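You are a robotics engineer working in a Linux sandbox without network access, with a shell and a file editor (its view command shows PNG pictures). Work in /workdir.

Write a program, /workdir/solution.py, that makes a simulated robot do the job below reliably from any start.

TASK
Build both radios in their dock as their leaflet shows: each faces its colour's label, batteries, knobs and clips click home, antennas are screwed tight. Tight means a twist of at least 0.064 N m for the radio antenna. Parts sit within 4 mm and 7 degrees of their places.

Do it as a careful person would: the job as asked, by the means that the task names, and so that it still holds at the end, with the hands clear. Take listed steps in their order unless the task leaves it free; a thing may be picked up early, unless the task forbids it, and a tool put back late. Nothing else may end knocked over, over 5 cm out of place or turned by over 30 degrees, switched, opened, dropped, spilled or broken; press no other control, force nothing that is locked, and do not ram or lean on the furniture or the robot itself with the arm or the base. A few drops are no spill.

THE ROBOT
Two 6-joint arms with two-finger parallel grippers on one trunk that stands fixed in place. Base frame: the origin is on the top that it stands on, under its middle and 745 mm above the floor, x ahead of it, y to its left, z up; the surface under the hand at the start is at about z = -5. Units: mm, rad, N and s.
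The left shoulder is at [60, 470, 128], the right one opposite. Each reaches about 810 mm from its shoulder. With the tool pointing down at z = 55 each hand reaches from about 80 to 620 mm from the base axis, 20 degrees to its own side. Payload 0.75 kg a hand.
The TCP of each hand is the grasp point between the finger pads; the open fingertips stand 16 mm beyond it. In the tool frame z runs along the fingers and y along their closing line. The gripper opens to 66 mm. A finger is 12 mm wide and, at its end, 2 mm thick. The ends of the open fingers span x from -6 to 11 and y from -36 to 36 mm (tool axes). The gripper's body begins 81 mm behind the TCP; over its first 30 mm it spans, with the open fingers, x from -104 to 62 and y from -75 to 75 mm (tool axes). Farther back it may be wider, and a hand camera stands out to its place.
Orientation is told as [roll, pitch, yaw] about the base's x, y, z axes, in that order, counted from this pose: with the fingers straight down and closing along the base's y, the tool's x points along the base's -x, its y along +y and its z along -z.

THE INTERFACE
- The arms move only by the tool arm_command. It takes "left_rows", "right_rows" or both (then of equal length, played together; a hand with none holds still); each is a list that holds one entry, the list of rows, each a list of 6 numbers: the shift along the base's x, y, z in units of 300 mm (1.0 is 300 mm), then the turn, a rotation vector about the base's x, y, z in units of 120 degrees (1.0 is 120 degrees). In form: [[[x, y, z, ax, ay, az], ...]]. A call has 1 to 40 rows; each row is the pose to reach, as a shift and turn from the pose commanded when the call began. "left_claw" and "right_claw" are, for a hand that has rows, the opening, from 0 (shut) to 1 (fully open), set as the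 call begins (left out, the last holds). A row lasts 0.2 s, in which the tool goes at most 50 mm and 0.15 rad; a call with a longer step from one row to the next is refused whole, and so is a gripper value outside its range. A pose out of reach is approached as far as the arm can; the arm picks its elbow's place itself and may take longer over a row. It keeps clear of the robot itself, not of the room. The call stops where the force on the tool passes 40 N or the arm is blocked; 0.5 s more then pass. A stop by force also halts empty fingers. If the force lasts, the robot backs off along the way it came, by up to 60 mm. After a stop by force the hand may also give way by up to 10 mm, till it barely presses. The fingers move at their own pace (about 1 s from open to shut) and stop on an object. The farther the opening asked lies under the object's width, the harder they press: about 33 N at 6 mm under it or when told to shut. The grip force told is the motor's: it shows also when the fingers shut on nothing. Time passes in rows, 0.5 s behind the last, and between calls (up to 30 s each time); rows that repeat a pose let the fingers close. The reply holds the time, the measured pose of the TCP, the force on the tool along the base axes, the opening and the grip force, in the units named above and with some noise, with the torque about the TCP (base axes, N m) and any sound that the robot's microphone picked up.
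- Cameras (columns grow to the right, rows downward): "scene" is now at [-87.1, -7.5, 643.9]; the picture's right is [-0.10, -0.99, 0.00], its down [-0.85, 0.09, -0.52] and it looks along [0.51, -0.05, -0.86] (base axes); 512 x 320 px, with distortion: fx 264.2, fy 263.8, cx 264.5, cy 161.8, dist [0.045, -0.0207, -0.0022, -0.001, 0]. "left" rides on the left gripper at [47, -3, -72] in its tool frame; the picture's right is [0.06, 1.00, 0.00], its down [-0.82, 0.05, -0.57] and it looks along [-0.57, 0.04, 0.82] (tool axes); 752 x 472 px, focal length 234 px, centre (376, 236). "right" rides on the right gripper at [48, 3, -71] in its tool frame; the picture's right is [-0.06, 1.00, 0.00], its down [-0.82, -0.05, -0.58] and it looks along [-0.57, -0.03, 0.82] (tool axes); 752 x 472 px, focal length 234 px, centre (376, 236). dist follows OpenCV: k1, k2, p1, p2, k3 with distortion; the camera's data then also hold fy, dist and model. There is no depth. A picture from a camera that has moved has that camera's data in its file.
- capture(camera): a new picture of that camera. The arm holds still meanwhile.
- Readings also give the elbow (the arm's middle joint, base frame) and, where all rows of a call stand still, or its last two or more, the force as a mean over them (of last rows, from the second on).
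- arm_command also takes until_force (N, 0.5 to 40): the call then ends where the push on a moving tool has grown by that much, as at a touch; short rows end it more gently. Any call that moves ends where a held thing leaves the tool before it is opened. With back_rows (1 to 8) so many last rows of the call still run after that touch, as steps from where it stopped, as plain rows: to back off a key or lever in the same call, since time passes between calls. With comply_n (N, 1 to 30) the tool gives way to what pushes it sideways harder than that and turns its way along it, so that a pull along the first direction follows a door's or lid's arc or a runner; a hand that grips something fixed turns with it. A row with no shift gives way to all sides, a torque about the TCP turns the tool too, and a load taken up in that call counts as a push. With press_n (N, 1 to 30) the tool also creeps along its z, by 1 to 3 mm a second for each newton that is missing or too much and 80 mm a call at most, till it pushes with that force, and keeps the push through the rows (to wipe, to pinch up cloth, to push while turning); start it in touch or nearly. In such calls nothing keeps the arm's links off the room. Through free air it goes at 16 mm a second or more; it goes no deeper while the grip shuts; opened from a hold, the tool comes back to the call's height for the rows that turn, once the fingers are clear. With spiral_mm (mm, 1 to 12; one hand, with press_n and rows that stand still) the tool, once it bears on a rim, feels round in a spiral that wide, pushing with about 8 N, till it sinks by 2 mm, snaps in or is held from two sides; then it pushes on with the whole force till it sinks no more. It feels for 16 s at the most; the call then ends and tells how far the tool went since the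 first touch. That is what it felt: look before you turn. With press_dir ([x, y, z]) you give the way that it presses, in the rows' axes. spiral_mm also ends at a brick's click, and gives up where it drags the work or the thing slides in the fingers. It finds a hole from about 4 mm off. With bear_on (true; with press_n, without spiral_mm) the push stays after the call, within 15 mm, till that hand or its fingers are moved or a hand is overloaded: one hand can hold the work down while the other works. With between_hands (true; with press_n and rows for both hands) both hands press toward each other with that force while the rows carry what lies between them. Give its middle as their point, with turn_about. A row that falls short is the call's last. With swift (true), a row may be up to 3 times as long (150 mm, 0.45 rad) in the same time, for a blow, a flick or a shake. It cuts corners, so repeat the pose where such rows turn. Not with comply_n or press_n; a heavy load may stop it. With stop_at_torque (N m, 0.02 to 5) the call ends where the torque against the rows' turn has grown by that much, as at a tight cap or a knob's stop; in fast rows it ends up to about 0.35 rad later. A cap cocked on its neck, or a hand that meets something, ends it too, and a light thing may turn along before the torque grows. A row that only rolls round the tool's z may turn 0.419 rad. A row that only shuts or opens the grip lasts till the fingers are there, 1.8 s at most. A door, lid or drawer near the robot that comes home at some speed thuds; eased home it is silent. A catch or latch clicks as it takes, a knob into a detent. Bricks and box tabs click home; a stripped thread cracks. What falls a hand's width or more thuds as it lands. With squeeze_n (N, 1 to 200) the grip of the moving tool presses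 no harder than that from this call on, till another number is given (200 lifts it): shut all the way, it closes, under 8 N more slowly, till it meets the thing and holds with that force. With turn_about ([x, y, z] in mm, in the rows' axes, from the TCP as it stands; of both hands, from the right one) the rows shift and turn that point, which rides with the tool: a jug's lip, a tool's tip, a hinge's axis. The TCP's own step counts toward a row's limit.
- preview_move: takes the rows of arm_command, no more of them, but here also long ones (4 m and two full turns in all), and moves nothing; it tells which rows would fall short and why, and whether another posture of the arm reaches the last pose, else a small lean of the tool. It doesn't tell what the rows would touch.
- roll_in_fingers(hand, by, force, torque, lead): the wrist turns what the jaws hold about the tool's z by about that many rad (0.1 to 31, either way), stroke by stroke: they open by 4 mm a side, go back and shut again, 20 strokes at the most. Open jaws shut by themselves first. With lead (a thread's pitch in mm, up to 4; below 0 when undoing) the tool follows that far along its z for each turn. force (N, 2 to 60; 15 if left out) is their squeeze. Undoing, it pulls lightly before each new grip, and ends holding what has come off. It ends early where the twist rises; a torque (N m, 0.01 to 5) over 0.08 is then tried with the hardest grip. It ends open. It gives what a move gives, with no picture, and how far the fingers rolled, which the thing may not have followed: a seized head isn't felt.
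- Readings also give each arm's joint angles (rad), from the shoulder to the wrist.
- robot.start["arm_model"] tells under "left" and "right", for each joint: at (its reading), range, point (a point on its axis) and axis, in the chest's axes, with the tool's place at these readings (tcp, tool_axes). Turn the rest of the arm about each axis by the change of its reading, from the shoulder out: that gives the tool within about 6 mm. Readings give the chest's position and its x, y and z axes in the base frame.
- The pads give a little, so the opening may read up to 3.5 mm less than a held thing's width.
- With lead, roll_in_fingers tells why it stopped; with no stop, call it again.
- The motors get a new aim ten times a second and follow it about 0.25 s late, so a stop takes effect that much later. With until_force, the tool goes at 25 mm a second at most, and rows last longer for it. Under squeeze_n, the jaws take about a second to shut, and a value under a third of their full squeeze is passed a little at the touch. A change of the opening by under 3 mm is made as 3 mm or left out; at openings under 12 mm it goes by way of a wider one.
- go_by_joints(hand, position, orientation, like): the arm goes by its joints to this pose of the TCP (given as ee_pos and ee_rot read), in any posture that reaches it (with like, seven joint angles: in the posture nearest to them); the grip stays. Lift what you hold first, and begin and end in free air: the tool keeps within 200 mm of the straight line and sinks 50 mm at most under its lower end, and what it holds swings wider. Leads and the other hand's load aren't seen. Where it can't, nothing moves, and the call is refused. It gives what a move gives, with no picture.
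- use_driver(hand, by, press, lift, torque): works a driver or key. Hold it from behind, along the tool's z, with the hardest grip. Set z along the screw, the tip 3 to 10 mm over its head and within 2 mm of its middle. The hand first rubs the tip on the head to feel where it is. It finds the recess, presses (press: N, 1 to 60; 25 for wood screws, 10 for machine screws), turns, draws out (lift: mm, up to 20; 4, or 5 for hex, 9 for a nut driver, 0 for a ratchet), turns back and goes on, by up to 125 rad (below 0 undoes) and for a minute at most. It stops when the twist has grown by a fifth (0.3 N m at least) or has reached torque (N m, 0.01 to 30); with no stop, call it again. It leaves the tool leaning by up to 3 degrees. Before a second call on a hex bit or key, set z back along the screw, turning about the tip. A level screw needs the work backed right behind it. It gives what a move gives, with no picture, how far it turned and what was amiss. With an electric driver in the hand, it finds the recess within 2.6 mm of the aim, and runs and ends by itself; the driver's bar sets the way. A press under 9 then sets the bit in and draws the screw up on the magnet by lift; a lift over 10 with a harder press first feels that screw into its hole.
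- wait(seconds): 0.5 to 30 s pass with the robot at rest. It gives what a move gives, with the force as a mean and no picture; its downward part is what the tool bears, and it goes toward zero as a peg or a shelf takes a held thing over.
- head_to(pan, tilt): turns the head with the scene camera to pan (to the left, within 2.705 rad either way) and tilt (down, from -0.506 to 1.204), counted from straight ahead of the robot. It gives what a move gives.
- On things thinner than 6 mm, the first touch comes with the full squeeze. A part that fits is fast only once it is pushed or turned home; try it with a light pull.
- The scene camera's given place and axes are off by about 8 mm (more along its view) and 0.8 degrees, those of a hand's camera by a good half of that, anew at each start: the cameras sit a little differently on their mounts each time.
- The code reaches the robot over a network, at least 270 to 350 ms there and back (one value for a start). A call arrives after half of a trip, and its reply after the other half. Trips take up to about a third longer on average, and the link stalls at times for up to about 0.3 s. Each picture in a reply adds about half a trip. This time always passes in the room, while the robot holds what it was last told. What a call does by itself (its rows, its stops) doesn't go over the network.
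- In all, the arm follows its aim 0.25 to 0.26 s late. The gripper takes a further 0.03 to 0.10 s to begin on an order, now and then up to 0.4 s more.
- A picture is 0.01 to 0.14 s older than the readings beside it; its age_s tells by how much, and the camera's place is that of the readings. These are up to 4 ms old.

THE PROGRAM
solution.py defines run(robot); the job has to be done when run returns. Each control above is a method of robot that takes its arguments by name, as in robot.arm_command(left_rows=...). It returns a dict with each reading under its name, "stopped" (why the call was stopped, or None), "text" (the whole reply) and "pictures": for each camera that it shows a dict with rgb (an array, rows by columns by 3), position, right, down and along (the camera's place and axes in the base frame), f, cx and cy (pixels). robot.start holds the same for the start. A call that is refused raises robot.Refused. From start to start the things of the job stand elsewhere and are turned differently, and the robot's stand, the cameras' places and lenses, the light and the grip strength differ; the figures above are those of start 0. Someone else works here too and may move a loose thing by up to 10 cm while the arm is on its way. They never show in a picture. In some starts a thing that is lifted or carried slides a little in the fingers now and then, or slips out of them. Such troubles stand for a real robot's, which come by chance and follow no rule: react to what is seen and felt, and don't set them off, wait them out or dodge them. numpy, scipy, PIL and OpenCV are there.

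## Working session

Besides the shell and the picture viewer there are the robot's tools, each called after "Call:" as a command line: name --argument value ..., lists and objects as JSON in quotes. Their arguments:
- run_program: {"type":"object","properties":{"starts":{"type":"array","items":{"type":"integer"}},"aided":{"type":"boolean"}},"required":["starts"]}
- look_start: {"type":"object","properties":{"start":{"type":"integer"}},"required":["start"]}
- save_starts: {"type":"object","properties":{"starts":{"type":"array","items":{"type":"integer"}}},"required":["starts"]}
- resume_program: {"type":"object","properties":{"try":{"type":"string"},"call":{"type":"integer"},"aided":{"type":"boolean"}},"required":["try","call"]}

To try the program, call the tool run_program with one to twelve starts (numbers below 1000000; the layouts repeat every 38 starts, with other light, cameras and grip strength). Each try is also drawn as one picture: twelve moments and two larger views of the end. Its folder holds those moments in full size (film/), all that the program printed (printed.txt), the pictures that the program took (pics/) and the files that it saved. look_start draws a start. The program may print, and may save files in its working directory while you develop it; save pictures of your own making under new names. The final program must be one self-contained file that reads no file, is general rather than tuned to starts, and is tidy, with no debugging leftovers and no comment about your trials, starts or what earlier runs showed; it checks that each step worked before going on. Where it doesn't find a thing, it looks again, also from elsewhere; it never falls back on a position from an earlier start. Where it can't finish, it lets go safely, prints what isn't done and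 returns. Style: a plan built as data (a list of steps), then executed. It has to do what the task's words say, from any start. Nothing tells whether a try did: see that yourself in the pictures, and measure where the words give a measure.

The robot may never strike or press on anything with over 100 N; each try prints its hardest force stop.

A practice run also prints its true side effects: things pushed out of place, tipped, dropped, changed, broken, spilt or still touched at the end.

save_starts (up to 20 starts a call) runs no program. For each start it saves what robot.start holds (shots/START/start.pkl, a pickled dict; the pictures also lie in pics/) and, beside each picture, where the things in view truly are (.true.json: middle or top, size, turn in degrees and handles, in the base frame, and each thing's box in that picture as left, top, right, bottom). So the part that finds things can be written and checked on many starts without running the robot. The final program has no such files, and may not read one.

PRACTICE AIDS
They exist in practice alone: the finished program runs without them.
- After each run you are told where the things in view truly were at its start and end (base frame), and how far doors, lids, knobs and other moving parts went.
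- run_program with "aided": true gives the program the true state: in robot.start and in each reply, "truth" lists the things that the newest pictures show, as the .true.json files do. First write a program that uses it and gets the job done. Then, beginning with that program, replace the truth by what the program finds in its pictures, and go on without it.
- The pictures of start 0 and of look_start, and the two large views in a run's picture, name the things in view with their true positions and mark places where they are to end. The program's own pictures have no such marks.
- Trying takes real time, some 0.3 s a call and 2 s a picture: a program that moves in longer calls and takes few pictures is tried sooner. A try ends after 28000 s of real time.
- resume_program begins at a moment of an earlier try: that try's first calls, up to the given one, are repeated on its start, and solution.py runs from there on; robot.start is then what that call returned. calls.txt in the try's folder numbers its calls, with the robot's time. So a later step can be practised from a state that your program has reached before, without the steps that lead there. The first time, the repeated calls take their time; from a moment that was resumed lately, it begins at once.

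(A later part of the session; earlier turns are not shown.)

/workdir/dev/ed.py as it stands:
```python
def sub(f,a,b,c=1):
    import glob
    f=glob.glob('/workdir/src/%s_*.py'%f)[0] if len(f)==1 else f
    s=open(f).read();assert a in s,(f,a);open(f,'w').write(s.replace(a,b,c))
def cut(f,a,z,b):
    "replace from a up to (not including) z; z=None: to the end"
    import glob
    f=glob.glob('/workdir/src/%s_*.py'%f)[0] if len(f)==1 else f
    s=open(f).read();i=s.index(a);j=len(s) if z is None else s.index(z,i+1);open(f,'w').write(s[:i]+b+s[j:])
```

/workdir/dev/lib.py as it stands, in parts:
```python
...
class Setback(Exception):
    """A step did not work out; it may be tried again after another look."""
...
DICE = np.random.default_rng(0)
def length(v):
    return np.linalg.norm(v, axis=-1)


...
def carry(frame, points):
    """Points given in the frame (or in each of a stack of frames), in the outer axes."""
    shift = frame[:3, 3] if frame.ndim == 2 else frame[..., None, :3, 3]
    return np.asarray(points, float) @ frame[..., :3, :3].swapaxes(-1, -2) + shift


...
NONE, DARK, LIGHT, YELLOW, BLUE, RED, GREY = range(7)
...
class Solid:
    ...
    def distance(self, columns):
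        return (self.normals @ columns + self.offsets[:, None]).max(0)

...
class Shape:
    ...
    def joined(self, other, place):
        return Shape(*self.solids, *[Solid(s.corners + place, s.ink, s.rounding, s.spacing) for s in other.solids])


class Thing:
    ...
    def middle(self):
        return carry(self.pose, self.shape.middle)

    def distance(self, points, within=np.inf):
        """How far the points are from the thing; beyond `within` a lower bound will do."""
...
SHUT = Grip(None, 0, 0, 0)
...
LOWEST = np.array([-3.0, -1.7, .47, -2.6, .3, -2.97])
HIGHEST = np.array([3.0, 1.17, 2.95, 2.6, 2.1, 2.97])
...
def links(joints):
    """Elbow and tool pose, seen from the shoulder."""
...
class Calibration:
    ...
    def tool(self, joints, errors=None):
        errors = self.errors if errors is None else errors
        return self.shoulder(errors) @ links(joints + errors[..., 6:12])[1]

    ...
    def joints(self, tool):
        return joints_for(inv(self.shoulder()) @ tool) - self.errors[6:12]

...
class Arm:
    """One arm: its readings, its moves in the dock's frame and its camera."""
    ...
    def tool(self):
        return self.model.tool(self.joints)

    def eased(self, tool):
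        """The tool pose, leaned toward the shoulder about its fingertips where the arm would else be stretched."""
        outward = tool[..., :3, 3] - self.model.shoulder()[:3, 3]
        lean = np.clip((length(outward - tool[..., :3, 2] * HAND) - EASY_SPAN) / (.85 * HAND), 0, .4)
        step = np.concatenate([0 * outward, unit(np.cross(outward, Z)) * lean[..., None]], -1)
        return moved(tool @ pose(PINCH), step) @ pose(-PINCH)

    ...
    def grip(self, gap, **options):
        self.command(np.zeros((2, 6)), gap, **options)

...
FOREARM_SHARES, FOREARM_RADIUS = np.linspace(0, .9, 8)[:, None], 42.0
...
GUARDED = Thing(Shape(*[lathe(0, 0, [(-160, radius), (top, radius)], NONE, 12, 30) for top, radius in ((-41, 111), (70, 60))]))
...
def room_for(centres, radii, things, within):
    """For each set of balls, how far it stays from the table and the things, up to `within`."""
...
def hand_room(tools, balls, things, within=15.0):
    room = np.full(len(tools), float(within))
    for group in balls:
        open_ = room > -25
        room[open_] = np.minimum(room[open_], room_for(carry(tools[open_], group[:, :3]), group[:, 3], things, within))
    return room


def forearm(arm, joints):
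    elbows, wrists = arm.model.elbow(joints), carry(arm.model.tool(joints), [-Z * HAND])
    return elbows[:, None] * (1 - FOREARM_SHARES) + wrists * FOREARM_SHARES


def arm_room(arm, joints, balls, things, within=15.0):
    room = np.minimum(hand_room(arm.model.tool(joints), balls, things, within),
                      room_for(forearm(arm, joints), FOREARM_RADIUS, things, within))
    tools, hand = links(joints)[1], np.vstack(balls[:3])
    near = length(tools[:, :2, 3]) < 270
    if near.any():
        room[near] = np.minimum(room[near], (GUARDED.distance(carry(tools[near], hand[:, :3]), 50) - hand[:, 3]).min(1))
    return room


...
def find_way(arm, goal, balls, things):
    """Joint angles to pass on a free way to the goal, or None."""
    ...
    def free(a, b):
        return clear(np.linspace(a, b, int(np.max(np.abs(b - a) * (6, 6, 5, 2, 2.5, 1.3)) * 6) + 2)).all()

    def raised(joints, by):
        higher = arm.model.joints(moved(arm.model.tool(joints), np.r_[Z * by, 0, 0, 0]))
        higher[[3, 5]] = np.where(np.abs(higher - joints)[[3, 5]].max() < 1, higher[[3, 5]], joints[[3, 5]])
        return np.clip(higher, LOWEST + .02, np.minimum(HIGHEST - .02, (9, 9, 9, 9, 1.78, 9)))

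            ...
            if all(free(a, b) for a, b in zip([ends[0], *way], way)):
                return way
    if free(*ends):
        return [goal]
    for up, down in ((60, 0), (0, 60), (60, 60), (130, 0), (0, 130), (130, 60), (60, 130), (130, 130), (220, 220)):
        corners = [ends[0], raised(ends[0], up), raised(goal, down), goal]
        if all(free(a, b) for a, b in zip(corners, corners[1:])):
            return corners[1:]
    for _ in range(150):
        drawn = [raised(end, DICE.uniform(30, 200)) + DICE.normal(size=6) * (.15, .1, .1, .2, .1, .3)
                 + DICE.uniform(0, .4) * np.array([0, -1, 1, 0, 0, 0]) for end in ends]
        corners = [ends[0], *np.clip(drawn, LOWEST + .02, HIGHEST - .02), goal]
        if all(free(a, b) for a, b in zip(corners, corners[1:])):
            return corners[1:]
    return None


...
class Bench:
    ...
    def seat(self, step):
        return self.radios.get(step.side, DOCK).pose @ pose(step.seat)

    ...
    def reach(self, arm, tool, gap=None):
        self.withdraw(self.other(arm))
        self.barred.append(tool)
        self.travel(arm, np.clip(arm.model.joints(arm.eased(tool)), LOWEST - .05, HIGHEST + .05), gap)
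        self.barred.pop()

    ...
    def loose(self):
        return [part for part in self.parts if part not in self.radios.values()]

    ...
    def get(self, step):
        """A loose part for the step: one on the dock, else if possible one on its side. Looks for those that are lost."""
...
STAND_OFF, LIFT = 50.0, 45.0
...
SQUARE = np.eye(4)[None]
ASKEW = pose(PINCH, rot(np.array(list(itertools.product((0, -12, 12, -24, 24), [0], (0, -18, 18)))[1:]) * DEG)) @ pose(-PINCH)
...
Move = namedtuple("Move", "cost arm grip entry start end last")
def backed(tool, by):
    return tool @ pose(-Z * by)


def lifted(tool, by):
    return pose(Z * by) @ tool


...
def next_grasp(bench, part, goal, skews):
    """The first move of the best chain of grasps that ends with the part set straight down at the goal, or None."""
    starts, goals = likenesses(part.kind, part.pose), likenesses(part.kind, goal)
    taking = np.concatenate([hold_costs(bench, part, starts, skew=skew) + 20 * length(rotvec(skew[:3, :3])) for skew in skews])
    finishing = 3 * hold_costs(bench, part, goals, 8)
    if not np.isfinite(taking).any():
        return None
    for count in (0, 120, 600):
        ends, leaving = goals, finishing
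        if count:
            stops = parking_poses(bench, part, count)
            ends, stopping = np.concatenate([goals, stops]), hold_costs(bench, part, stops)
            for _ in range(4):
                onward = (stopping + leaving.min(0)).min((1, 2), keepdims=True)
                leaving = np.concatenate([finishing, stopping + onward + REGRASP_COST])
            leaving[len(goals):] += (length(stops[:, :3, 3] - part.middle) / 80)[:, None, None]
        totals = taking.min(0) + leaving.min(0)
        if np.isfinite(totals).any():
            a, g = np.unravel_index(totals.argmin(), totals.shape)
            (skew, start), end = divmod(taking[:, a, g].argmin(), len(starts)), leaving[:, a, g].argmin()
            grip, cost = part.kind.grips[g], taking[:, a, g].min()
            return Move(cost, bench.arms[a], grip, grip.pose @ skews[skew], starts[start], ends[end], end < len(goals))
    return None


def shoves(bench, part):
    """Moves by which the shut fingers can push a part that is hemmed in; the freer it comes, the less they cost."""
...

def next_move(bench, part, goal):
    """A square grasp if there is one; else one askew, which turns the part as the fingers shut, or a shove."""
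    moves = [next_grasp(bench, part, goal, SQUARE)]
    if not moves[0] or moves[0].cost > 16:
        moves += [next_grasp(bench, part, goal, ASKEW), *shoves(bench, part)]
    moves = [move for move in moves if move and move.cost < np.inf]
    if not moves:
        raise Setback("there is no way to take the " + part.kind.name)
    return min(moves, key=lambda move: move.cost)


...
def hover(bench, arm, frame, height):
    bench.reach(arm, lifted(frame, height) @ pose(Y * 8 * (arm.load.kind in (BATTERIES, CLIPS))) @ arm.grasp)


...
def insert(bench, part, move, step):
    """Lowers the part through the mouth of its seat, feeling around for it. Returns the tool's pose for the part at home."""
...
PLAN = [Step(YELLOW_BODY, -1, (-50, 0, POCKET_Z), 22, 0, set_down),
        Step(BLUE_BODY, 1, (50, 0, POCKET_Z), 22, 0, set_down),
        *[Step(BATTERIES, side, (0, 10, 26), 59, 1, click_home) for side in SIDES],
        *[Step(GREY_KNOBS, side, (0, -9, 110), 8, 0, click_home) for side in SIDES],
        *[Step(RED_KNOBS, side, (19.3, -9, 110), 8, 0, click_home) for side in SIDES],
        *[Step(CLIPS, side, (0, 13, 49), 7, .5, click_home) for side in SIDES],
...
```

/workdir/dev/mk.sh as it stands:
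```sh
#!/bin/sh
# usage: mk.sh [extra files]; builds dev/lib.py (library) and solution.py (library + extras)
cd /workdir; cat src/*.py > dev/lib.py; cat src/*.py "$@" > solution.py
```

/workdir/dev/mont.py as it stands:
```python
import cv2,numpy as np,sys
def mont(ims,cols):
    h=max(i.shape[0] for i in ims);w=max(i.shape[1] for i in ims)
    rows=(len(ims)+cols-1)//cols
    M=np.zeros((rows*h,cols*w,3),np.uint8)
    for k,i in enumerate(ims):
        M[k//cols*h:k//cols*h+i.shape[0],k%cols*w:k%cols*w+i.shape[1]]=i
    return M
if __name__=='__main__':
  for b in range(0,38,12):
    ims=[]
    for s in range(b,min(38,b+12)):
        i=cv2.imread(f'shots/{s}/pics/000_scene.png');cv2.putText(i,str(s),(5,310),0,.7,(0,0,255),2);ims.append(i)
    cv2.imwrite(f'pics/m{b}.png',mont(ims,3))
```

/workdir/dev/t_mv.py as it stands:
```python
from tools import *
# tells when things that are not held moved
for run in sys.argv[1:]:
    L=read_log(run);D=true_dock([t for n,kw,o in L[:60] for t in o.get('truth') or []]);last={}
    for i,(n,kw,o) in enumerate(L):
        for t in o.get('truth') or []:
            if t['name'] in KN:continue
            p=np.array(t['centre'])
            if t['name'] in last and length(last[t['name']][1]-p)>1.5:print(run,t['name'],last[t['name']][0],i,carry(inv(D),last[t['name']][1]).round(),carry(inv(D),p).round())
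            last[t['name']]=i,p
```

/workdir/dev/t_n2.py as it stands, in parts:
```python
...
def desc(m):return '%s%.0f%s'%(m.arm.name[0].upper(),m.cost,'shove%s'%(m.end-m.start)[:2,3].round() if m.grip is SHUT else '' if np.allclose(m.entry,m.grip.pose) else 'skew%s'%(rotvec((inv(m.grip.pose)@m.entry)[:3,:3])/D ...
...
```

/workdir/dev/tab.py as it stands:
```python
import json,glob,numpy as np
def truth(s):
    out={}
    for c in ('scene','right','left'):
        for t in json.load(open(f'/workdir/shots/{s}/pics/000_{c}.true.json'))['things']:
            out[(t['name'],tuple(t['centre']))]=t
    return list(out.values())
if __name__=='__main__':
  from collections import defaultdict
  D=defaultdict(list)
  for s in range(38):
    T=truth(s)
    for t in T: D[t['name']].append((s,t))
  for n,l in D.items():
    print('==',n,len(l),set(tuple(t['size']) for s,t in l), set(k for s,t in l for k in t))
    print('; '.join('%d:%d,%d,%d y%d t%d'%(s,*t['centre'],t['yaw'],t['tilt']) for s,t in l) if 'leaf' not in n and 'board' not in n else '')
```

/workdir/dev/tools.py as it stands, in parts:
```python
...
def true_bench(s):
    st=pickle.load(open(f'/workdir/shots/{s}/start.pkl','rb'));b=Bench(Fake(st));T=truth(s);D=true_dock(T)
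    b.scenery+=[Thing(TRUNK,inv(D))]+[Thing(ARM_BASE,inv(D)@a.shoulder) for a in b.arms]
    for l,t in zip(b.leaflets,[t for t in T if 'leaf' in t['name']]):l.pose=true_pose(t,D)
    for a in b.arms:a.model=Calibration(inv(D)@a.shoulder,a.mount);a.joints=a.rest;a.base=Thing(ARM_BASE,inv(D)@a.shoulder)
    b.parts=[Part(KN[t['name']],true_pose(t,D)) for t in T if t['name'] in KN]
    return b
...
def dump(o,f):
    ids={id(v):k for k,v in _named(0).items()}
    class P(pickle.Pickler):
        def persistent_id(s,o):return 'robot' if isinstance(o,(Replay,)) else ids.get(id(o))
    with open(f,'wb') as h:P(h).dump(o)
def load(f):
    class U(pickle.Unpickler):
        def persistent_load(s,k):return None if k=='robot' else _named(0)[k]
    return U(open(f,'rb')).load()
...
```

```bash
cd /workdir && ls runs | tail -30; df -h . | tail -1; cat dev/tools.py; cat dev/rep2.sh dev/rep.sh; cat dev/ed.py
```

```text
024_start7
025_start2
025_start5
026_start5
029_start0
029_start1
029_start2
029_start3
029_start4
029_start6
029_start7
029_start8
030_start13
030_start15
030_start16
030_start20
030_start26
030_start29
030_start34
030_start36
031_start26
031_start29
032_start10
032_start11
032_start12
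032_start14
032_start17
032_start18
032_start19
032_start9
/dev/vda        252G   12G   70G  15% /
import sys,pickle,json,glob,time
sys.path.insert(0,'/workdir/dev')
from lib import *
import lib
from mont import mont
from tab import truth
np.set_printoptions(precision=2,suppress=True,linewidth=200)
def draw(v,things,z=2,bx=None,tag=None,col=(0,255,0),others=()):
    bx=bx or (0,0,v.rgb.shape[1],v.rgb.shape[0])
    im=cv2.warpAffine(v.rgb[...,::-1].copy(),np.array([[z,0,-bx[0]*z+(z-1)/2],[0,z,-bx[1]*z+(z-1)/2]],float),(int((bx[2]-bx[0])*z),int((bx[3]-bx[1])*z)),flags=cv2.INTER_CUBIC)
    if things:
        for p in (v.project(v.outlines(things,others)[0])+.5-bx[:2])*z-.5:cv2.circle(im,(int(p[0]*8),int(p[1]*8)),5,col,-1,cv2.LINE_AA,3)
    if tag is not None: cv2.putText(im,str(tag),(3,14),0,.5,(0,0,255),1)
    return im
def around(v,p,r):
    u=v.project(np.array(p)[None])[0];return (int(u[0])-r,int(u[1])-r,int(u[0])+r,int(u[1])+r)
def show(ims,cols,name='a'):cv2.imwrite(f'/workdir/pics/{name}.png',mont(ims,cols))
def true_dock(T):
    A=sorted([t['centre'] for t in T if 'antenna' in t['name']],key=lambda c:-c[1]);A=np.array(A,float)
    R=rot(swing(X,unit((A[-1]-A[0])*(1,1,0))));return pose((A[0]+A[-1])/2-R@(0,70,42.5),R)
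HALF={'body':59,'battery':39,'clip':34,'grey':11,'red':8.5,'antenna':42.5,'leaflet':132.5}
def true_pose(t,dock):
    h=[v for k,v in HALF.items() if k in t['name']]
    return inv(dock)@pose(t['centre'],rot(Z*t['yaw']*DEG)@rot(X*t['tilt']*DEG))@pose(-Z*(h[0] if h else 0))
def read_log(run):
    import os
    if os.path.exists(f'/workdir/runs/{run}/log.pkl'):return pickle.load(open(f'/workdir/runs/{run}/log.pkl','rb'))
    L=[];f=open(f'/workdir/runs/{run}/log.pkls','rb')
    while f.peek(1):L.append(pickle.load(f))
    return L
class Fake:
    def __init__(s,start):s.start=start
    def capture(s,**k):return s.next
    def arm_command(s,**k):return s.start
def rebuild(run,upto=18):
    L=read_log(run);r=Fake(L[0][2]);b=Bench(r);b.truth={}
    for n,kw,o in L:
        if len(b.views)>=upto:break
        for t in o.get('truth') or []:b.truth[t['name'],tuple(np.round(np.array(t['centre'])/1))]=t
        r.next=o
        if n=='capture':
            if kw['camera']=='scene':b.find_bearings()
            else:
                a=b.arms[kw['camera']=='right'];b.look(a);vs=[v for v in b.views if v.arm is a]
                if len(vs)==9:b.see_fingers(a,vs)
        else:
            for a in b.arms:a.read(o)
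    T=[]
    for l in b.leaflets:place_leaflet(l,b.views)
    for t in b.truth.values():
        if not any(t['name']==u['name'] and length(np.subtract(t['centre'],u['centre']))<14 for u in T):T.append(t)
    b.truth=T;b.D=true_dock(T)
    return b
KN={'yellow radio body':YELLOW_BODY,'blue radio body':BLUE_BODY,'battery pack':BATTERIES,'belt clip':CLIPS,'grey channel knob':GREY_KNOBS,'red volume knob':RED_KNOBS,'radio antenna':ANTENNAS}
def true_bench(s):
    st=pickle.load(open(f'/workdir/shots/{s}/start.pkl','rb'));b=Bench(Fake(st));T=truth(s);D=true_dock(T)
    b.scenery+=[Thing(TRUNK,inv(D))]+[Thing(ARM_BASE,inv(D)@a.shoulder) for a in b.arms]
    for l,t in zip(b.leaflets,[t for t in T if 'leaf' in t['name']]):l.pose=true_pose(t,D)
    for a in b.arms:a.model=Calibration(inv(D)@a.shoulder,a.mount);a.joints=a.rest;a.base=Thing(ARM_BASE,inv(D)@a.shoulder)
    b.parts=[Part(KN[t['name']],true_pose(t,D)) for t in T if t['name'] in KN]
    return b
def _named(robot):
    d={k:v for k,v in lib.__dict__.items() if isinstance(v,(Shape,Thing,Kind))};d.update({'STAND%d'%i:t for i,t in enumerate(STANDS)});return d
def cached(run):
    import os
    f='/tmp/bench_%s.pkl'%run
    if not os.path.exists(f):
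        b=rebuild(run);ids={id(v):k for k,v in _named(0).items()};b.robot.next=None
        for v in b.views:v.blurred={}
        class P(pickle.Pickler):
            def persistent_id(s,o):return ids.get(id(o))
        with open(f,'wb') as h:P(h).dump(b)
    class U(pickle.Unpickler):
        def persistent_load(s,k):return _named(0)[k]
    return U(open(f,'rb')).load()
RUNS=['012_start0','012_start5','021_start4']+['024_start%d'%s for s in (3,7,13,14,15,17,20,26,34,37)]
class Replay:
    class Refused(Exception):pass
    def __init__(s,run):s.L=read_log(run);s.start=s.L[0][2];s.i=0
    def __getattr__(s,n):
        def f(**kw):
            s.i+=1;assert s.L[s.i][0]==n,(s.i,n,s.L[s.i][0]);return s.L[s.i][2]
        return f
def _gs(v):return {k:x for k,x in v.__dict__.items() if k not in('tone','white')}|{'blurred':{}}
View.__getstate__=_gs
def dump(o,f):
    ids={id(v):k for k,v in _named(0).items()}
    class P(pickle.Pickler):
        def persistent_id(s,o):return 'robot' if isinstance(o,(Replay,)) else ids.get(id(o))
    with open(f,'wb') as h:P(h).dump(o)
def load(f):
    class U(pickle.Unpickler):
        def persistent_load(s,k):return None if k=='robot' else _named(0)[k]
    return U(open(f,'rb')).load()
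lib.trace=lib.debug_view=lib.debug_guess=lib.debug_truth=lambda *a:0
#!/bin/sh
cd /workdir; for r in runs/$1*; do echo; echo "--- $r"; sed -n '/^== /,$p' $r/trace.txt | grep -E '^!!|^==.*(SKEW|SHOVE)|found|on dock|FAILED|DONE|saved|passed' | grep -v -E '^!! dropped|^! |^!! the .* arm was|DROP at' | sed -E 's/saved state([0-9]+).pkl at call ([0-9]+)/[\1@\2]/; s/\.[0-9]([ )])/\1/g; s/  +//; s/ hole [-0-9.]+//; s/stops so far.*passed its limit/FORCE/; s/\(the readings.*//' | awk '/lies \(/{printf "\n"} {printf "%s; ",$0}' | cut -c1-${W:-420}; done
#!/bin/sh
cd /workdir; for r in runs/$1_*; do echo "--- $r $(grep -c '^==' $r/trace.txt) moves $(grep twists $r/trace.txt | cut -c9- | tr -d '\n')"; grep -E '^!!|shoved|FAILED|DONE|\[[0-9]+ ' $r/trace.txt | grep -v -E 'stops so far: [0-9]*, the hardest at [0-9]* N$|heard: snap$|torque grew|^!!.*stopped in' | cut -c1-110 | head -${N:-14}; done; python dev/t_mv.py $(cd runs; ls -d $1_*)
def sub(f,a,b,c=1):
    import glob
    f=glob.glob('/workdir/src/%s_*.py'%f)[0] if len(f)==1 else f
    s=open(f).read();assert a in s,(f,a);open(f,'w').write(s.replace(a,b,c))
def cut(f,a,z,b):
    "replace from a up to (not including) z; z=None: to the end"
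    import glob
    f=glob.glob('/workdir/src/%s_*.py'%f)[0] if len(f)==1 else f
    s=open(f).read();i=s.index(a);j=len(s) if z is None else s.index(z,i+1);open(f,'w').write(s[:i]+b+s[j:])
```

```bash
cd /workdir && for d in runs/032_*; do echo "== $d"; grep -n -B6 "! no free way" $d/trace.txt | grep -v "^--" | cut -c1-220 | head -40; done
```

```text
== runs/032_start10
== runs/032_start11
160-  #368 grey knob 1.00 moved (-0.2 0 -3.1 0 2.6 0) true (-150.2 111.1 38.5) err (-0.4 -2.3 -1.5) tilt 1/2
161-  parked (-0.7 0.5 -0.4 -0.1 0.2 0.2) (2 -2.5 12)
162-!! the grey knob did not click home
163-  found grey knob (318.6 -70.3 8.2) 0.81/0.91 tilt 90 hole -0.39 err 1.0
164-     rejected grey knob (318.5 -70.2 7.8) 0.77/0.84 tilt 88 hole -0.26 err 0.8
165-== grey knob -1 right 4.58 (252.8 -59.4 7.3) (-0.3 -1 0) lean [15, 0] (22, 34, 2.5) 
166:! no free way for the right arm
167:!! no free way for the right arm
== runs/032_start12
64-! dropped
65-  [143 arm_command] stopped in row 14 (left hand): the held thing left the tool; the commanded pose is now the measured one
66-!! dropped
67-saved state200.pkl at call 146
68-  found yellow body (-269.4 -70.3 29.9) 0.72/0.92 tilt 90 err 1.7
69-== yellow body -1 left 2.42 (-275.2 -50.1 -1.1) (0 0 1) lean [52, 38] (22, 34, 0.0) 
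70:! no free way for the left arm
71:!! no free way for the left arm
== runs/032_start14
== runs/032_start17
21-  #59 yellow body 0.93 moved (0.3 0 -0.4 -0.9 0 -0.3) true (-53.5 2.7 71.7) err (-0.1 -0.5 0.9) tilt 5/5
22-  #61 yellow body 0.92 moved (-0.1 0 0 0 -0.1 0) true (-50.2 0.9 46.5) err (-0.1 -1.1 1.1) tilt 0/0
23-  entered (-0.7 0.3 -8.9) (4.2 11.8 -0.2)
24-  lowered (0.6 -0.2 0.2 0.4 0.2 -0.5) (1.8 5.5 5.3)
25-  #67 yellow body 0.88 true (-49.9 1.4 19.5) err (-0.3 -0.7 0.5) tilt 0/1
26-== blue body 1 right 3.09 (175.2 -69.8 -1.1) (0 0 1) lean [51, 45] (56, 66.0, 1.0) 
27:! no free way for the right arm
28:!! no free way for the right arm
29-== blue body 1 right 2.92 (175.2 -69.8 -1.1) (0 0 1) lean [44, 52] (56, 66.0, 1.0) 
30:! no free way for the right arm
31:!! no free way for the right arm
32-== blue body 1 right 7.37 (175.2 -69.8 -1.1) (0 0 1) lean [21, 75] (56, 66.0, 1.0) 
33:! no free way for the right arm
34:!! no free way for the right arm
116-  gripped 51.8 (1.4 0 0.2 -0.1 0.6 0)
117-! the part is not in the fingers
118-!! the part is not in the fingers
119-saved state303.pkl at call 268
120-  found battery (345.9 -68.3 8.3) 0.84/0.98 tilt 89 err 1.0
121-== battery 1 right 10.74 (200 -69 7.4) (0 1 0) lean [1, 0] (48, 60, 2.5) SKEW [ 0.  0. 18.]
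122:! no free way for the right arm
123:!! no free way for the right arm
124-== battery 1 right 13.55 (337.3 -91.8 7.5) (-1 0.2 0) lean [31, 31] (0, 0, 0) SHOVE
125-  #280 battery 1.00 true (383.8 -75.4 6.8) err (0.5 0.7 0.7) tilt 90/89
126-  confirm 0.92 32.19 
127-  shoved (-47 -17.1 0) (-54.8 -17.5 0.9) (0.1 -0.8 0.4)
128-  found battery (331.8 -84.5 7.9) 0.79/0.97 tilt 90 err 0.5
129-== battery 1 right 14.7 (200 -69 7.4) (0 1 0) lean [0, 0] (48, 60, 2.5) 
130:! no free way for the right arm
131:!! no free way for the right arm
== runs/032_start18
127-  lowered (0.5 -0.2 1.4 -0.3 0.3 0) (2 0.8 13.6)
128-  #356 blue body 0.92 true (50.6 -1.1 19.5) err (-0.3 0.7 0.5) tilt 0/0
129-== battery -1 left 6.12 (-258.8 9.5 7.4) (0.9 -0.5 0) lean [1, 0] (48, 54, 3.0) 
130-  #359 battery 0.88 true (-384.5 61.2 7.9) err (-1.1 -0.6 1.3) tilt 90/91
131-  confirm 0.9 212.86 
132-  gripped 47.4 (0.6 0 -0.7 -0.2 0 0)
133:! no free way for the left arm
134-  #367 battery 0.99 moved (0.3 0 -0.9 -1.1 -0.3 1) true (-381.7 62.8 52.7) err (-0.5 -0.5 1.5) tilt 90/90
135-  parked (-0.1 0 1.4 0 0.3 0.7) (-2 5 20.7)
136:!! no free way for the left arm
164-  [429 arm_command] heard: snap
165-  pressed 20 1 (1.4 1.3 0.7 0 0.5 -0.5) (3.9 3.7 20.9)
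166-  #433 battery 0.49 true (-48.7 9.2 45.5) err (-1.4 1.5 0.5) tilt 0/1
167-  found battery (-371.7 24.3 9) 0.87/1.00 tilt 90 err 1.8
168-  found antenna (345.1 70.4 43.2) 0.82/0.92 tilt 0 err 0.9
169-== battery 1 left 15.35 (-155.5 -16.2 7.4) (-0.5 -0.9 0) lean [1, 0] (48, 54, 3.0) 
170:! no free way for the left arm
171:!! no free way for the left arm
== runs/032_start19
== runs/032_start9
```

```bash
cd /workdir && cat dev/t_plan.py dev/both.sh dev/t_n2.py; cat dev/top.py | head -30
```

```text
from t_n2 import *
for s in range(int(sys.argv[1]),38,2):
    b=true_bench(s);t0=time.time();o=[]
    for st in PLAN:
        c=[p for p in b.loose() if p.kind is st.kind]
        if not c:o.append(st.kind.name[:2]+'?');continue
        p=max(c,key=lambda p:p.middle[0]*st.side);o.append(st.kind.name[:2]+':'+''.join(chain(b,p,b.seat(st))))
        if st.side in b.radios:b.parts.remove(p);h=b.radios[st.side];h.shape=h.shape.joined(p.shape,st.seat)
        else:p.pose=b.seat(st);b.radios[st.side]=p
    print(s,' '.join(o),'%ds'%(time.time()-t0),flush=True)
#!/bin/sh
cd /workdir; cat src/*.py > dev/lib.py; cd dev; export OMP_NUM_THREADS=1; (python $1 0 > /tmp/a1 2>&1 & python $1 1 > /tmp/a2 2>&1; wait); cat /tmp/a1 /tmp/a2
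from t_n import *
def desc(m):return '%s%.0f%s'%(m.arm.name[0].upper(),m.cost,'shove%s'%(m.end-m.start)[:2,3].round() if m.grip is SHUT else '' if np.allclose(m.entry,m.grip.pose) else 'skew%s'%(rotvec((inv(m.grip.pose)@m.entry)[:3,:3])/DEG).round()[::2])
def chain(b,p,goal):
    o=[]
    for k in range(7):
        try:m=next_move(b,p,goal)
        except Setback:o+=['NONE(%d,%d)'%tuple(p.middle[:2])];break
        o+=[desc(m)];p.pose=m.end
        if m.last:break
    return o
if __name__=='__main__':
  for c in C[int(sys.argv[1])::2]:
    b,p,st=case(*c);t0=time.time();print(c[0],p.kind.name,*chain(b,p,b.seat(st)),'%.0fs'%(time.time()-t0))
import sys;sys.path.insert(0,'dev')
from tools import *
def top(b,tag,S=.62):
    im=np.full((int(720*S),int(1100*S),3),255,np.uint8)
    P=lambda p:np.round((np.asarray(p)[...,:2]*(1,-1)+(550,380))*S).astype(np.int32)
    for t in b.things():
        for s in t.shape.solids:
            c={YELLOW:(0,200,230),BLUE:(230,80,0),RED:(0,0,255),DARK:(0,0,0),GREY:(130,130,130)}.get(s.ink,(160,200,160))
            cv2.polylines(im,[cv2.convexHull(P(carry(t.pose,s.corners)))],True,c,1,cv2.LINE_AA)
    cv2.putText(im,str(tag),(3,14),0,.5,(0,0,255),1);return im
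if __name__=='__main__':show([top(true_bench(s),s) for s in map(int,sys.argv[1:])],2)
```

```bash
cd /workdir && cat dev/t_n.py | head -30; cat > dev/t_way.py <<'E'
from t_n2 import *
def follow(a,path,gap=None,**k):
    a.joints=np.array(path[-1]);a.gap=a.gap if gap is None else gap
Arm.follow=follow
FAIL=[]
_fw=lib.find_way
def fw(arm,goal,balls,things):
    w=_fw(arm,goal,balls,things)
    if w is None:
        n=len(glob.glob('/tmp/fw_%s_*'%sys.argv[1]));dump((arm,goal,balls,things),'/tmp/fw_%s_%d.pkl'%(sys.argv[1],n))
    return w
lib.find_way=fw
def chain(b,p,st):
    o=[];goal=b.seat(st)
    for k in range(9):
        try:m=next_move(b,p,goal)
        except Setback:o+=['NONE(%d,%d)'%tuple(p.middle[:2])];break
        o+=[desc(m)];a=m.arm;p.pose=m.start;ph='reach'
        try:
            b.reach(a,backed(m.start@m.entry,STAND_OFF),m.grip.opening)
            if m.grip is not SHUT:
                a.joints=a.model.joints(a.eased(lifted(m.start@m.entry,LIFT)));a.gap=m.grip.width;a.load,a.grasp=p,m.grip.pose;ph='carry'
                hover(b,a,m.end,st.mouth+25 if m.last else 35)
        except Setback as e:
            o+=['[%s!]'%ph];a.load=None;continue
        a.load=None;a.gap=m.grip.opening;a.joints=a.model.joints(a.eased(backed(m.end@m.entry,STAND_OFF)))
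        p.pose=m.end
        if m.last:break
    return o
if __name__=='__main__':
  import os
  for s in list(map(int,os.environ['S'].split()) if 'S' in os.environ else range(38))[int(sys.argv[1])::2]:
    b=true_bench(s);t0=time.time();o=[]
    for st in PLAN:
        c=[p for p in b.loose() if p.kind is st.kind]
        if not c:o.append(st.kind.name[:2]+'?');continue
        p=max(c,key=lambda p:p.middle[0]*st.side);o.append(st.kind.name[:2]+':'+''.join(chain(b,p,st)))
        if st.side in b.radios:b.parts.remove(p);h=b.radios[st.side];h.shape=h.shape.joined(p.shape,st.seat)
        else:p.pose=b.seat(st);b.radios[st.side]=p
    print(s,' '.join(x for x in o if os.environ.get('ALL') or any(k in x for k in('!','NONE','sh','sk'))),'%ds'%(time.time()-t0),flush=True)
E
rm -f /tmp/fw_*; time timeout 560 sh dev/both.sh t_way.py
```

```text
from tools import *
C=[(13,BATTERIES,40,93),(16,BATTERIES,-38,83),(16,CLIPS,-280,99),(20,BATTERIES,75,87),(26,BATTERIES,-31,-96),(26,CLIPS,-347,24),(29,BATTERIES,73,-91),(34,BATTERIES,14,-104),(36,CLIPS,378,-24),(29,CLIPS,357,0),(34,RED_KNOBS,395,118)]
def case(s,k,x,y):
    b=true_bench(s);p=min([p for p in b.parts if p.kind is k],key=lambda p:length(p.middle[:2]-(x,y)))
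    for st in PLAN:
        if st.kind is k:break
        q=max([q for q in b.loose() if q.kind is st.kind],key=lambda q:q.middle[0]*st.side)
        if st.side in b.radios:b.parts.remove(q);h=b.radios[st.side];h.shape=h.shape.joined(q.shape,st.seat)
        else:q.pose=b.seat(st);b.radios[st.side]=q
    return b,p,[st for st in PLAN if st.kind is k and st.side*x>0][0]
if __name__=='__main__':
  ims=[]
  for c in C:
    b,p,st=case(*c);im=np.full((300,400,3),255,np.uint8)
    for t in sorted(b.things(),key=lambda t:t is not BOARD):
        for s in t.shape.solids:
            P=carry(t.pose,s.corners)[:,:2];P=(P[:,None]+s.rounding*np.array([(1,0),(0,1),(-1,0),(0,-1)])).reshape(-1,2);u=cv2.convexHull(((P-p.middle[:2])*(2,-2)+(200,150)).astype(np.int32))
            cv2.polylines(im,[u],True,(0,0,255) if t is p else (0,0,0),1)
    h=hold_costs(b,p,p.pose[None]);b0=true_bench(c[0]);p0=min(b0.parts,key=lambda q:length(q.middle-p.middle))
    cv2.putText(im,'%d n=%d early %d z%.0f ax %s'%(c[0],np.isfinite(h).sum(),np.isfinite(hold_costs(b0,p0,p0.pose[None])).sum(),p.middle[2],p.pose[2,:3].round(1)),(3,14),0,.5,(255,0,0),1);ims.append(cv2.rectangle(im,(0,0),(399,299),(128,128,128)))
  show(ims,3)
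0  21s
2  18s
4  19s
6  28s
8 ba:L4[reach!]L5L4L2 29s
10  23s
12  23s
14  28s
16 ba:L15shove[-80.  29.]L4L2 cl:L9shove[23.  9.]L3L5 27s
18 ba:L15skew[-12. -18.]L2 re:L24skew[-24.  -0.]L6L2 25s
20 ba:R11shove[25.  0.]R4R4R2 26s
22  20s
24  24s
26 ba:R13shove[-50.   0.]L4L2 cl:L16skew[-12.  18.]L3L5 an:L1[carry!]L1[carry!]L1[carry!]L1[carry!]L1[carry!]L1 41s
28  22s
30  25s
32  20s
34 ba:L14shove[-85.   0.]L3L6L2 30s
36 cl:R40shove[-4. 25.]R7[reach!]R13R3R5 30s
1  20s
3  20s
5  21s
7 cl:L4[reach!]L7shove[-4. 25.]L7shove[-4. 25.]L14L5 56s
9  18s
11 gr:R5[reach!]R6R5R2 27s
13 ba:R15skew[  0. -18.]R5R2 re:R9shove[-23.  -9.]R9shove[-25.   0.]R10R2 36s
15  33s
17 bl:R4[reach!]R4[reach!]R11[reach!]R14skew[24.  0.]R1 ba:R11skew[ 0. 18.]R4R2 35s
19  19s
21 re:L8[reach!]L8[reach!]L10[carry!]L10[carry!]L10 25s
23  26s
25  25s
27  17s
29 ba:R13skew[-12.  18.]R2 19s
31 ba:L11[reach!]L13shove[ 15. -84.]L6L4L2 33s
33  21s
35  25s
37 cl:L7L3[reach!]L4[carry!]L8L5 29s
real	8m34.688s
user	16m0.267s
sys	0m24.502s
```

```bash
cd /workdir && cat > dev/t_fw.py <<'E'
from tools import *
def parts(arm,J,balls,things):
    t=links(J)[1];hand=np.vstack(balls[:3])
    g=(GUARDED.distance(carry(t,hand[:,:3]),50)-hand[:,3]).min(1)
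    return hand_room(arm.model.tool(J),balls,things,40),room_for(forearm(arm,J),FOREARM_RADIUS,things,40),g
for f in sorted(glob.glob('/tmp/fw_*')):
    arm,goal,balls,things=load(f);E=np.array([arm.joints,goal]);t0=time.time();w=find_way(arm,goal,balls,things)
    print(f[5:],w is not None,'%.1fs'%(time.time()-t0),arm.load and arm.load.kind.name,'q',E[0].round(1),E[1].round(1),'tip',links(E)[1][:,:3,3].round().ravel(),np.array(parts(arm,E,balls,things)).T.round().ravel())
E
cd dev; python t_fw.py
```

```text
fw_0_0.pkl True 0.7s None q [ 0.  -0.5  1.8  0.   1.8  0. ] [-0.9 -0.5  2.6  0.1  0.8 -0.3] tip [ 210.    0.  170.  135. -141.  -63.] [ 40.  40. 124.  39.  40.  29.]
fw_0_1.pkl False 0.7s antenna q [-0.7 -0.4  2.5  0.   1.1  0.1] [-1.3  0.2  1.3  0.   1.6 -2.5] tip [ 150. -129.  -31.  132. -409.   87.] [ 35.  40.  22.  12.  40. 211.]
fw_0_2.pkl False 0.7s antenna q [-0.7 -0.4  2.5  0.   1.1  0.1] [-1.3  0.2  1.3  0.   1.6  2.4] tip [ 150. -129.  -31.  128. -411.   87.] [ 35.  40.  22.  12.  40. 239.]
fw_0_3.pkl False 0.7s antenna q [-0.7 -0.4  2.5  0.   1.1  0.1] [-1.3  0.3  1.3  0.   1.6 -1.5] tip [ 150. -129.  -31.  134. -412.   88.] [ 35.  40.  22.  12.  40. 239.]
fw_0_4.pkl False 0.8s antenna q [-0.7 -0.4  2.5  0.   1.1  0.1] [-1.3  0.3  1.3  0.   1.6  1.4] tip [ 150. -129.  -31.  128. -414.   88.] [ 35.  40.  22.  12.  40. 240.]
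fw_0_5.pkl False 0.7s antenna q [-0.7 -0.4  2.5  0.   1.1  0.1] [-1.3  0.3  1.3  0.   1.6 -0.4] tip [ 150. -129.  -31.  133. -415.   87.] [ 35.  40.  22.  12.  40. 253.]
fw_0_6.pkl False 0.8s None q [ 1.7 -0.3  2.5 -0.3  1.3  0.4] [ 0.7 -0.5  2.6 -0.   1.1  1. ] tip [ 38. 141. -55. 130. 108. -51.] [22. 40. 20. 25. 40. 16.]
fw_1_0.pkl True 0.7s None q [ 0.  -0.5  1.8  0.   1.8  0. ] [-1.2 -0.6  2.8 -0.4  0.6  0.7] tip [ 210.    0.  170.   41. -209.  -59.] [ 40.  40. 124.  17.  40.  14.]
fw_1_1.pkl False 1.2s None q [ 0.  -0.5  1.8  0.   1.8  0. ] [ 0.7 -0.6  2.6 -0.1  0.8  0.4] tip [210.   0. 170. 164. 120. -55.] [ 40.  40. 124.  28.  40.  33.]
fw_1_10.pkl False 1.1s None q [-0.9 -0.1  2.2  0.   1.   2.7] [-1.5 -0.4  2.8  1.2  0.6 -1.9] tip [ 178. -237.  -48.  133. -213.  -65.] [40. 40. 36. 29. 30. 18.]
fw_1_11.pkl True 0.7s clip q [-1.2 -0.3  2.6  0.5  0.6  2.1] [-1.2 -0.7  2.8  0.9  0.9 -1.6] tip [ 158. -227.  -61.  173. -135.  -15.] [40. 40. 12. 10. 40. 19.]
fw_1_2.pkl False 0.6s None q [ 1.3  0.7  0.8 -0.   1.6  2.9] [ 2.1  0.3  1.7 -0.4  1.3 -0.9] tip [ 168.  531.    9. -130.  370.  -54.] [ 16.  40. 287.  19.  40. 179.]
fw_1_3.pkl False 0.6s None q [ 1.3  0.7  0.8 -0.   1.6  2.9] [ 2.1  0.3  1.7 -0.4  1.3  2.2] tip [ 168.  531.    9. -124.  370.  -51.] [ 16.  40. 287.  19.  40. 178.]
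fw_1_4.pkl False 0.6s None q [ 1.3  0.7  0.8 -0.   1.6  2.9] [ 2.2  0.5  1.6 -0.6  1.5  2.3] tip [ 168.  531.    9. -138.  369.  -59.] [ 16.  40. 287.  19.  40. 185.]
fw_1_5.pkl True 1.1s None q [ 0.  -0.5  1.8  0.   1.8  0. ] [-0.9 -0.5  2.6  0.   1.   2.5] tip [ 210.    0.  170.  115. -139.  -56.] [ 40.  40. 124.  14.  40.  12.]
fw_1_6.pkl False 1.3s None q [ 0.  -0.5  1.8  0.   1.8  0. ] [-0.9 -0.4  2.5  0.   1.  -0.6] tip [ 210.    0.  170.  121. -141.  -56.] [ 40.  40. 124.  35.  40.  19.]
fw_1_7.pkl False 0.9s red knob q [-0.9 -0.4  2.6  0.   1.  -1.1] [-1.1  0.6  0.7 -0.   1.8  0.5] tip [ 121. -139.  -59.  230. -466.   69.] [ 32.  40.  16.  11.  40. 322.]
fw_1_8.pkl False 0.8s red knob q [-0.9 -0.4  2.6  0.   1.  -1.1] [-1.1  0.6  0.8  0.   1.8 -2.7] tip [ 121. -139.  -59.  230. -459.   69.] [ 32.  40.  16.  11.  40. 262.]
fw_1_9.pkl False 1.4s None q [ 0.  -0.5  1.8  0.   1.8  0. ] [-0.9 -0.4  2.6  0.3  0.9  2.1] tip [ 210.    0.  170.  176. -137.  -54.] [ 40.  40. 124.  17.  40.  16.]
```

```bash
cd /workdir && python - <<'E'
import sys;sys.path.insert(0,'dev')
from ed import *
cut('e','    for _ in range(150):',None,'''    trees = [[[end]] for end in ends]
    for k in range(1500):
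        tree, other = trees[k % 2], trees[1 - k % 2]
        branch = tree[DICE.integers(len(tree))]
        twig = (raised(branch[-1], DICE.uniform(0, 200)) + DICE.normal(size=6) * (.2, .1, .1, .3, .1, .6) * DICE.uniform()
                + DICE.uniform(-.3, .4) * np.array([0, -1, 1, 0, 0, 0])).clip(LOWEST + .02, HIGHEST - .02)
        if free(branch[-1], twig):
            tree.append([*branch, twig])
            for onward in sorted(other, key=lambda onward: length(onward[-1] - twig) + len(onward))[:2]:
                if free(twig, onward[-1]):
                    return (onward + tree[-1][::-1] if k % 2 else tree[-1] + onward[::-1])[1:]
    return None
''')
sub('e','(GUARDED.distance(carry(tools[near], hand[:, :3]), 50) - hand[:, 3]).min(1))','2 * (GUARDED.distance(carry(tools[near], hand[:, :3]), 50) - hand[:, 3]).min(1))')
E
sh dev/mk.sh; cd dev; sed -i "s/w is not None,/w is not None and len(w),/" t_fw.py; python t_fw.py | cut -c1-40
```

```text
fw_0_0.pkl 1 0.0s None q [ 0.  -0.5  1.8
fw_0_1.pkl 20 0.7s antenna q [-0.7 -0.4 
fw_0_2.pkl 1 1.0s antenna q [-0.7 -0.4  
fw_0_3.pkl 20 0.4s antenna q [-0.7 -0.4 
fw_0_4.pkl 20 0.6s antenna q [-0.7 -0.4 
fw_0_5.pkl 20 0.4s antenna q [-0.7 -0.4 
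fw_0_6.pkl 3 0.0s None q [ 1.7 -0.3  2.5
fw_1_0.pkl 1 0.0s None q [ 0.  -0.5  1.8
fw_1_1.pkl 1 0.0s None q [ 0.  -0.5  1.8
fw_1_10.pkl 1 0.0s None q [-0.9 -0.1  2.
fw_1_11.pkl 20 0.2s clip q [-1.2 -0.3  2
fw_1_2.pkl 5 0.1s None q [ 1.3  0.7  0.8
fw_1_3.pkl 5 0.1s None q [ 1.3  0.7  0.8
fw_1_4.pkl False 13.9s None q [ 1.3  0.7
fw_1_5.pkl 1 0.0s None q [ 0.  -0.5  1.8
fw_1_6.pkl 1 0.0s None q [ 0.  -0.5  1.8
fw_1_7.pkl 20 0.3s red knob q [-0.9 -0.4
fw_1_8.pkl 20 0.5s red knob q [-0.9 -0.4
fw_1_9.pkl 1 0.0s None q [ 0.  -0.5  1.8
```

```bash
cd /workdir && python - <<'E'
import sys;sys.path.insert(0,'dev')
from ed import *
cut('h','def next_move',None,'''def next_move(bench, part, goal):
    """An easy grasp if there is one; else an awkward one or a shove; at worst a grasp askew."""
    moves = next_grasp(bench, part, goal, SQUARE)
    if not moves or moves[0].cost > 16:
        moves += [move for move in shoves(bench, part) if move.cost < np.inf]
    moves = moves or next_grasp(bench, part, goal, ASKEW)
    if not moves:
        raise Setback("there is no way to take the " + part.kind.name)
    return min(moves, key=lambda move: move.cost)
''')
sub('h','return None','return []',9)
sub('h','return Move(cost, bench.arms[a], grip, grip.pose @ skews[skew], starts[start], ends[end], end < len(goals))','return [Move(cost, bench.arms[a], grip, grip.pose @ skews[skew], starts[start], ends[end], end < len(goals))]')
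sub('h','straight down at the goal, or None.','straight down at the goal, if any.')
E
rm -f /tmp/fw_*; S="13 17 18 26 29 36 7 31 21 37" timeout 560 sh dev/both.sh t_way.py
```

```text
13 ba:R15skew[  0. -18.]R5R2 re:R9shove[-23.  -9.]R8shove[-25.   0.]R10R2 34s
18 re:L27shove[ 15. -84.]L5L6L2 23s
29 ba:R30shove[-47. -17.]R7R4R2 22s
7  26s
21  20s
17 ba:R11shove[-38. -32.]R4R2 26s
26 ba:R14shove[-50.   0.]L4L2 cl:L45shove[-19.  16.]L45shove[23. -9.]L42shove[23. -9.]L8L3L5 37s
36 cl:R38shove[-4. 25.]R6R3R5 25s
31  18s
37  27s
```

```bash
cd /workdir && python dev/top.py 13 26 29 36; grep -n "^==.*battery" runs/030_start13/trace.txt | cut -c1-200
```

```text
41:== battery -1 left 32.61 (-149.9 -10.1 -0.6) (0 0 1) lean [15, 75] (48, 60, 1.5)
47:== battery -1 left 12.61 last (0 0 1) lean [0, 1] (48, 60, 0.5)
64:== battery 1 left 71.83 (-214.9 27.7 7.4) (-0.3 -1 0) lean [45, 45] (48, 54, 3.5)
70:== battery 1 left 37.81 (125.1 89.9 -0.6) (0 0 1) lean [15, 75] (48, 60, 1.5)
76:== battery 1 right 12.66 last (0 0 1) lean [0, 1] (48, 60, 0.5)
```

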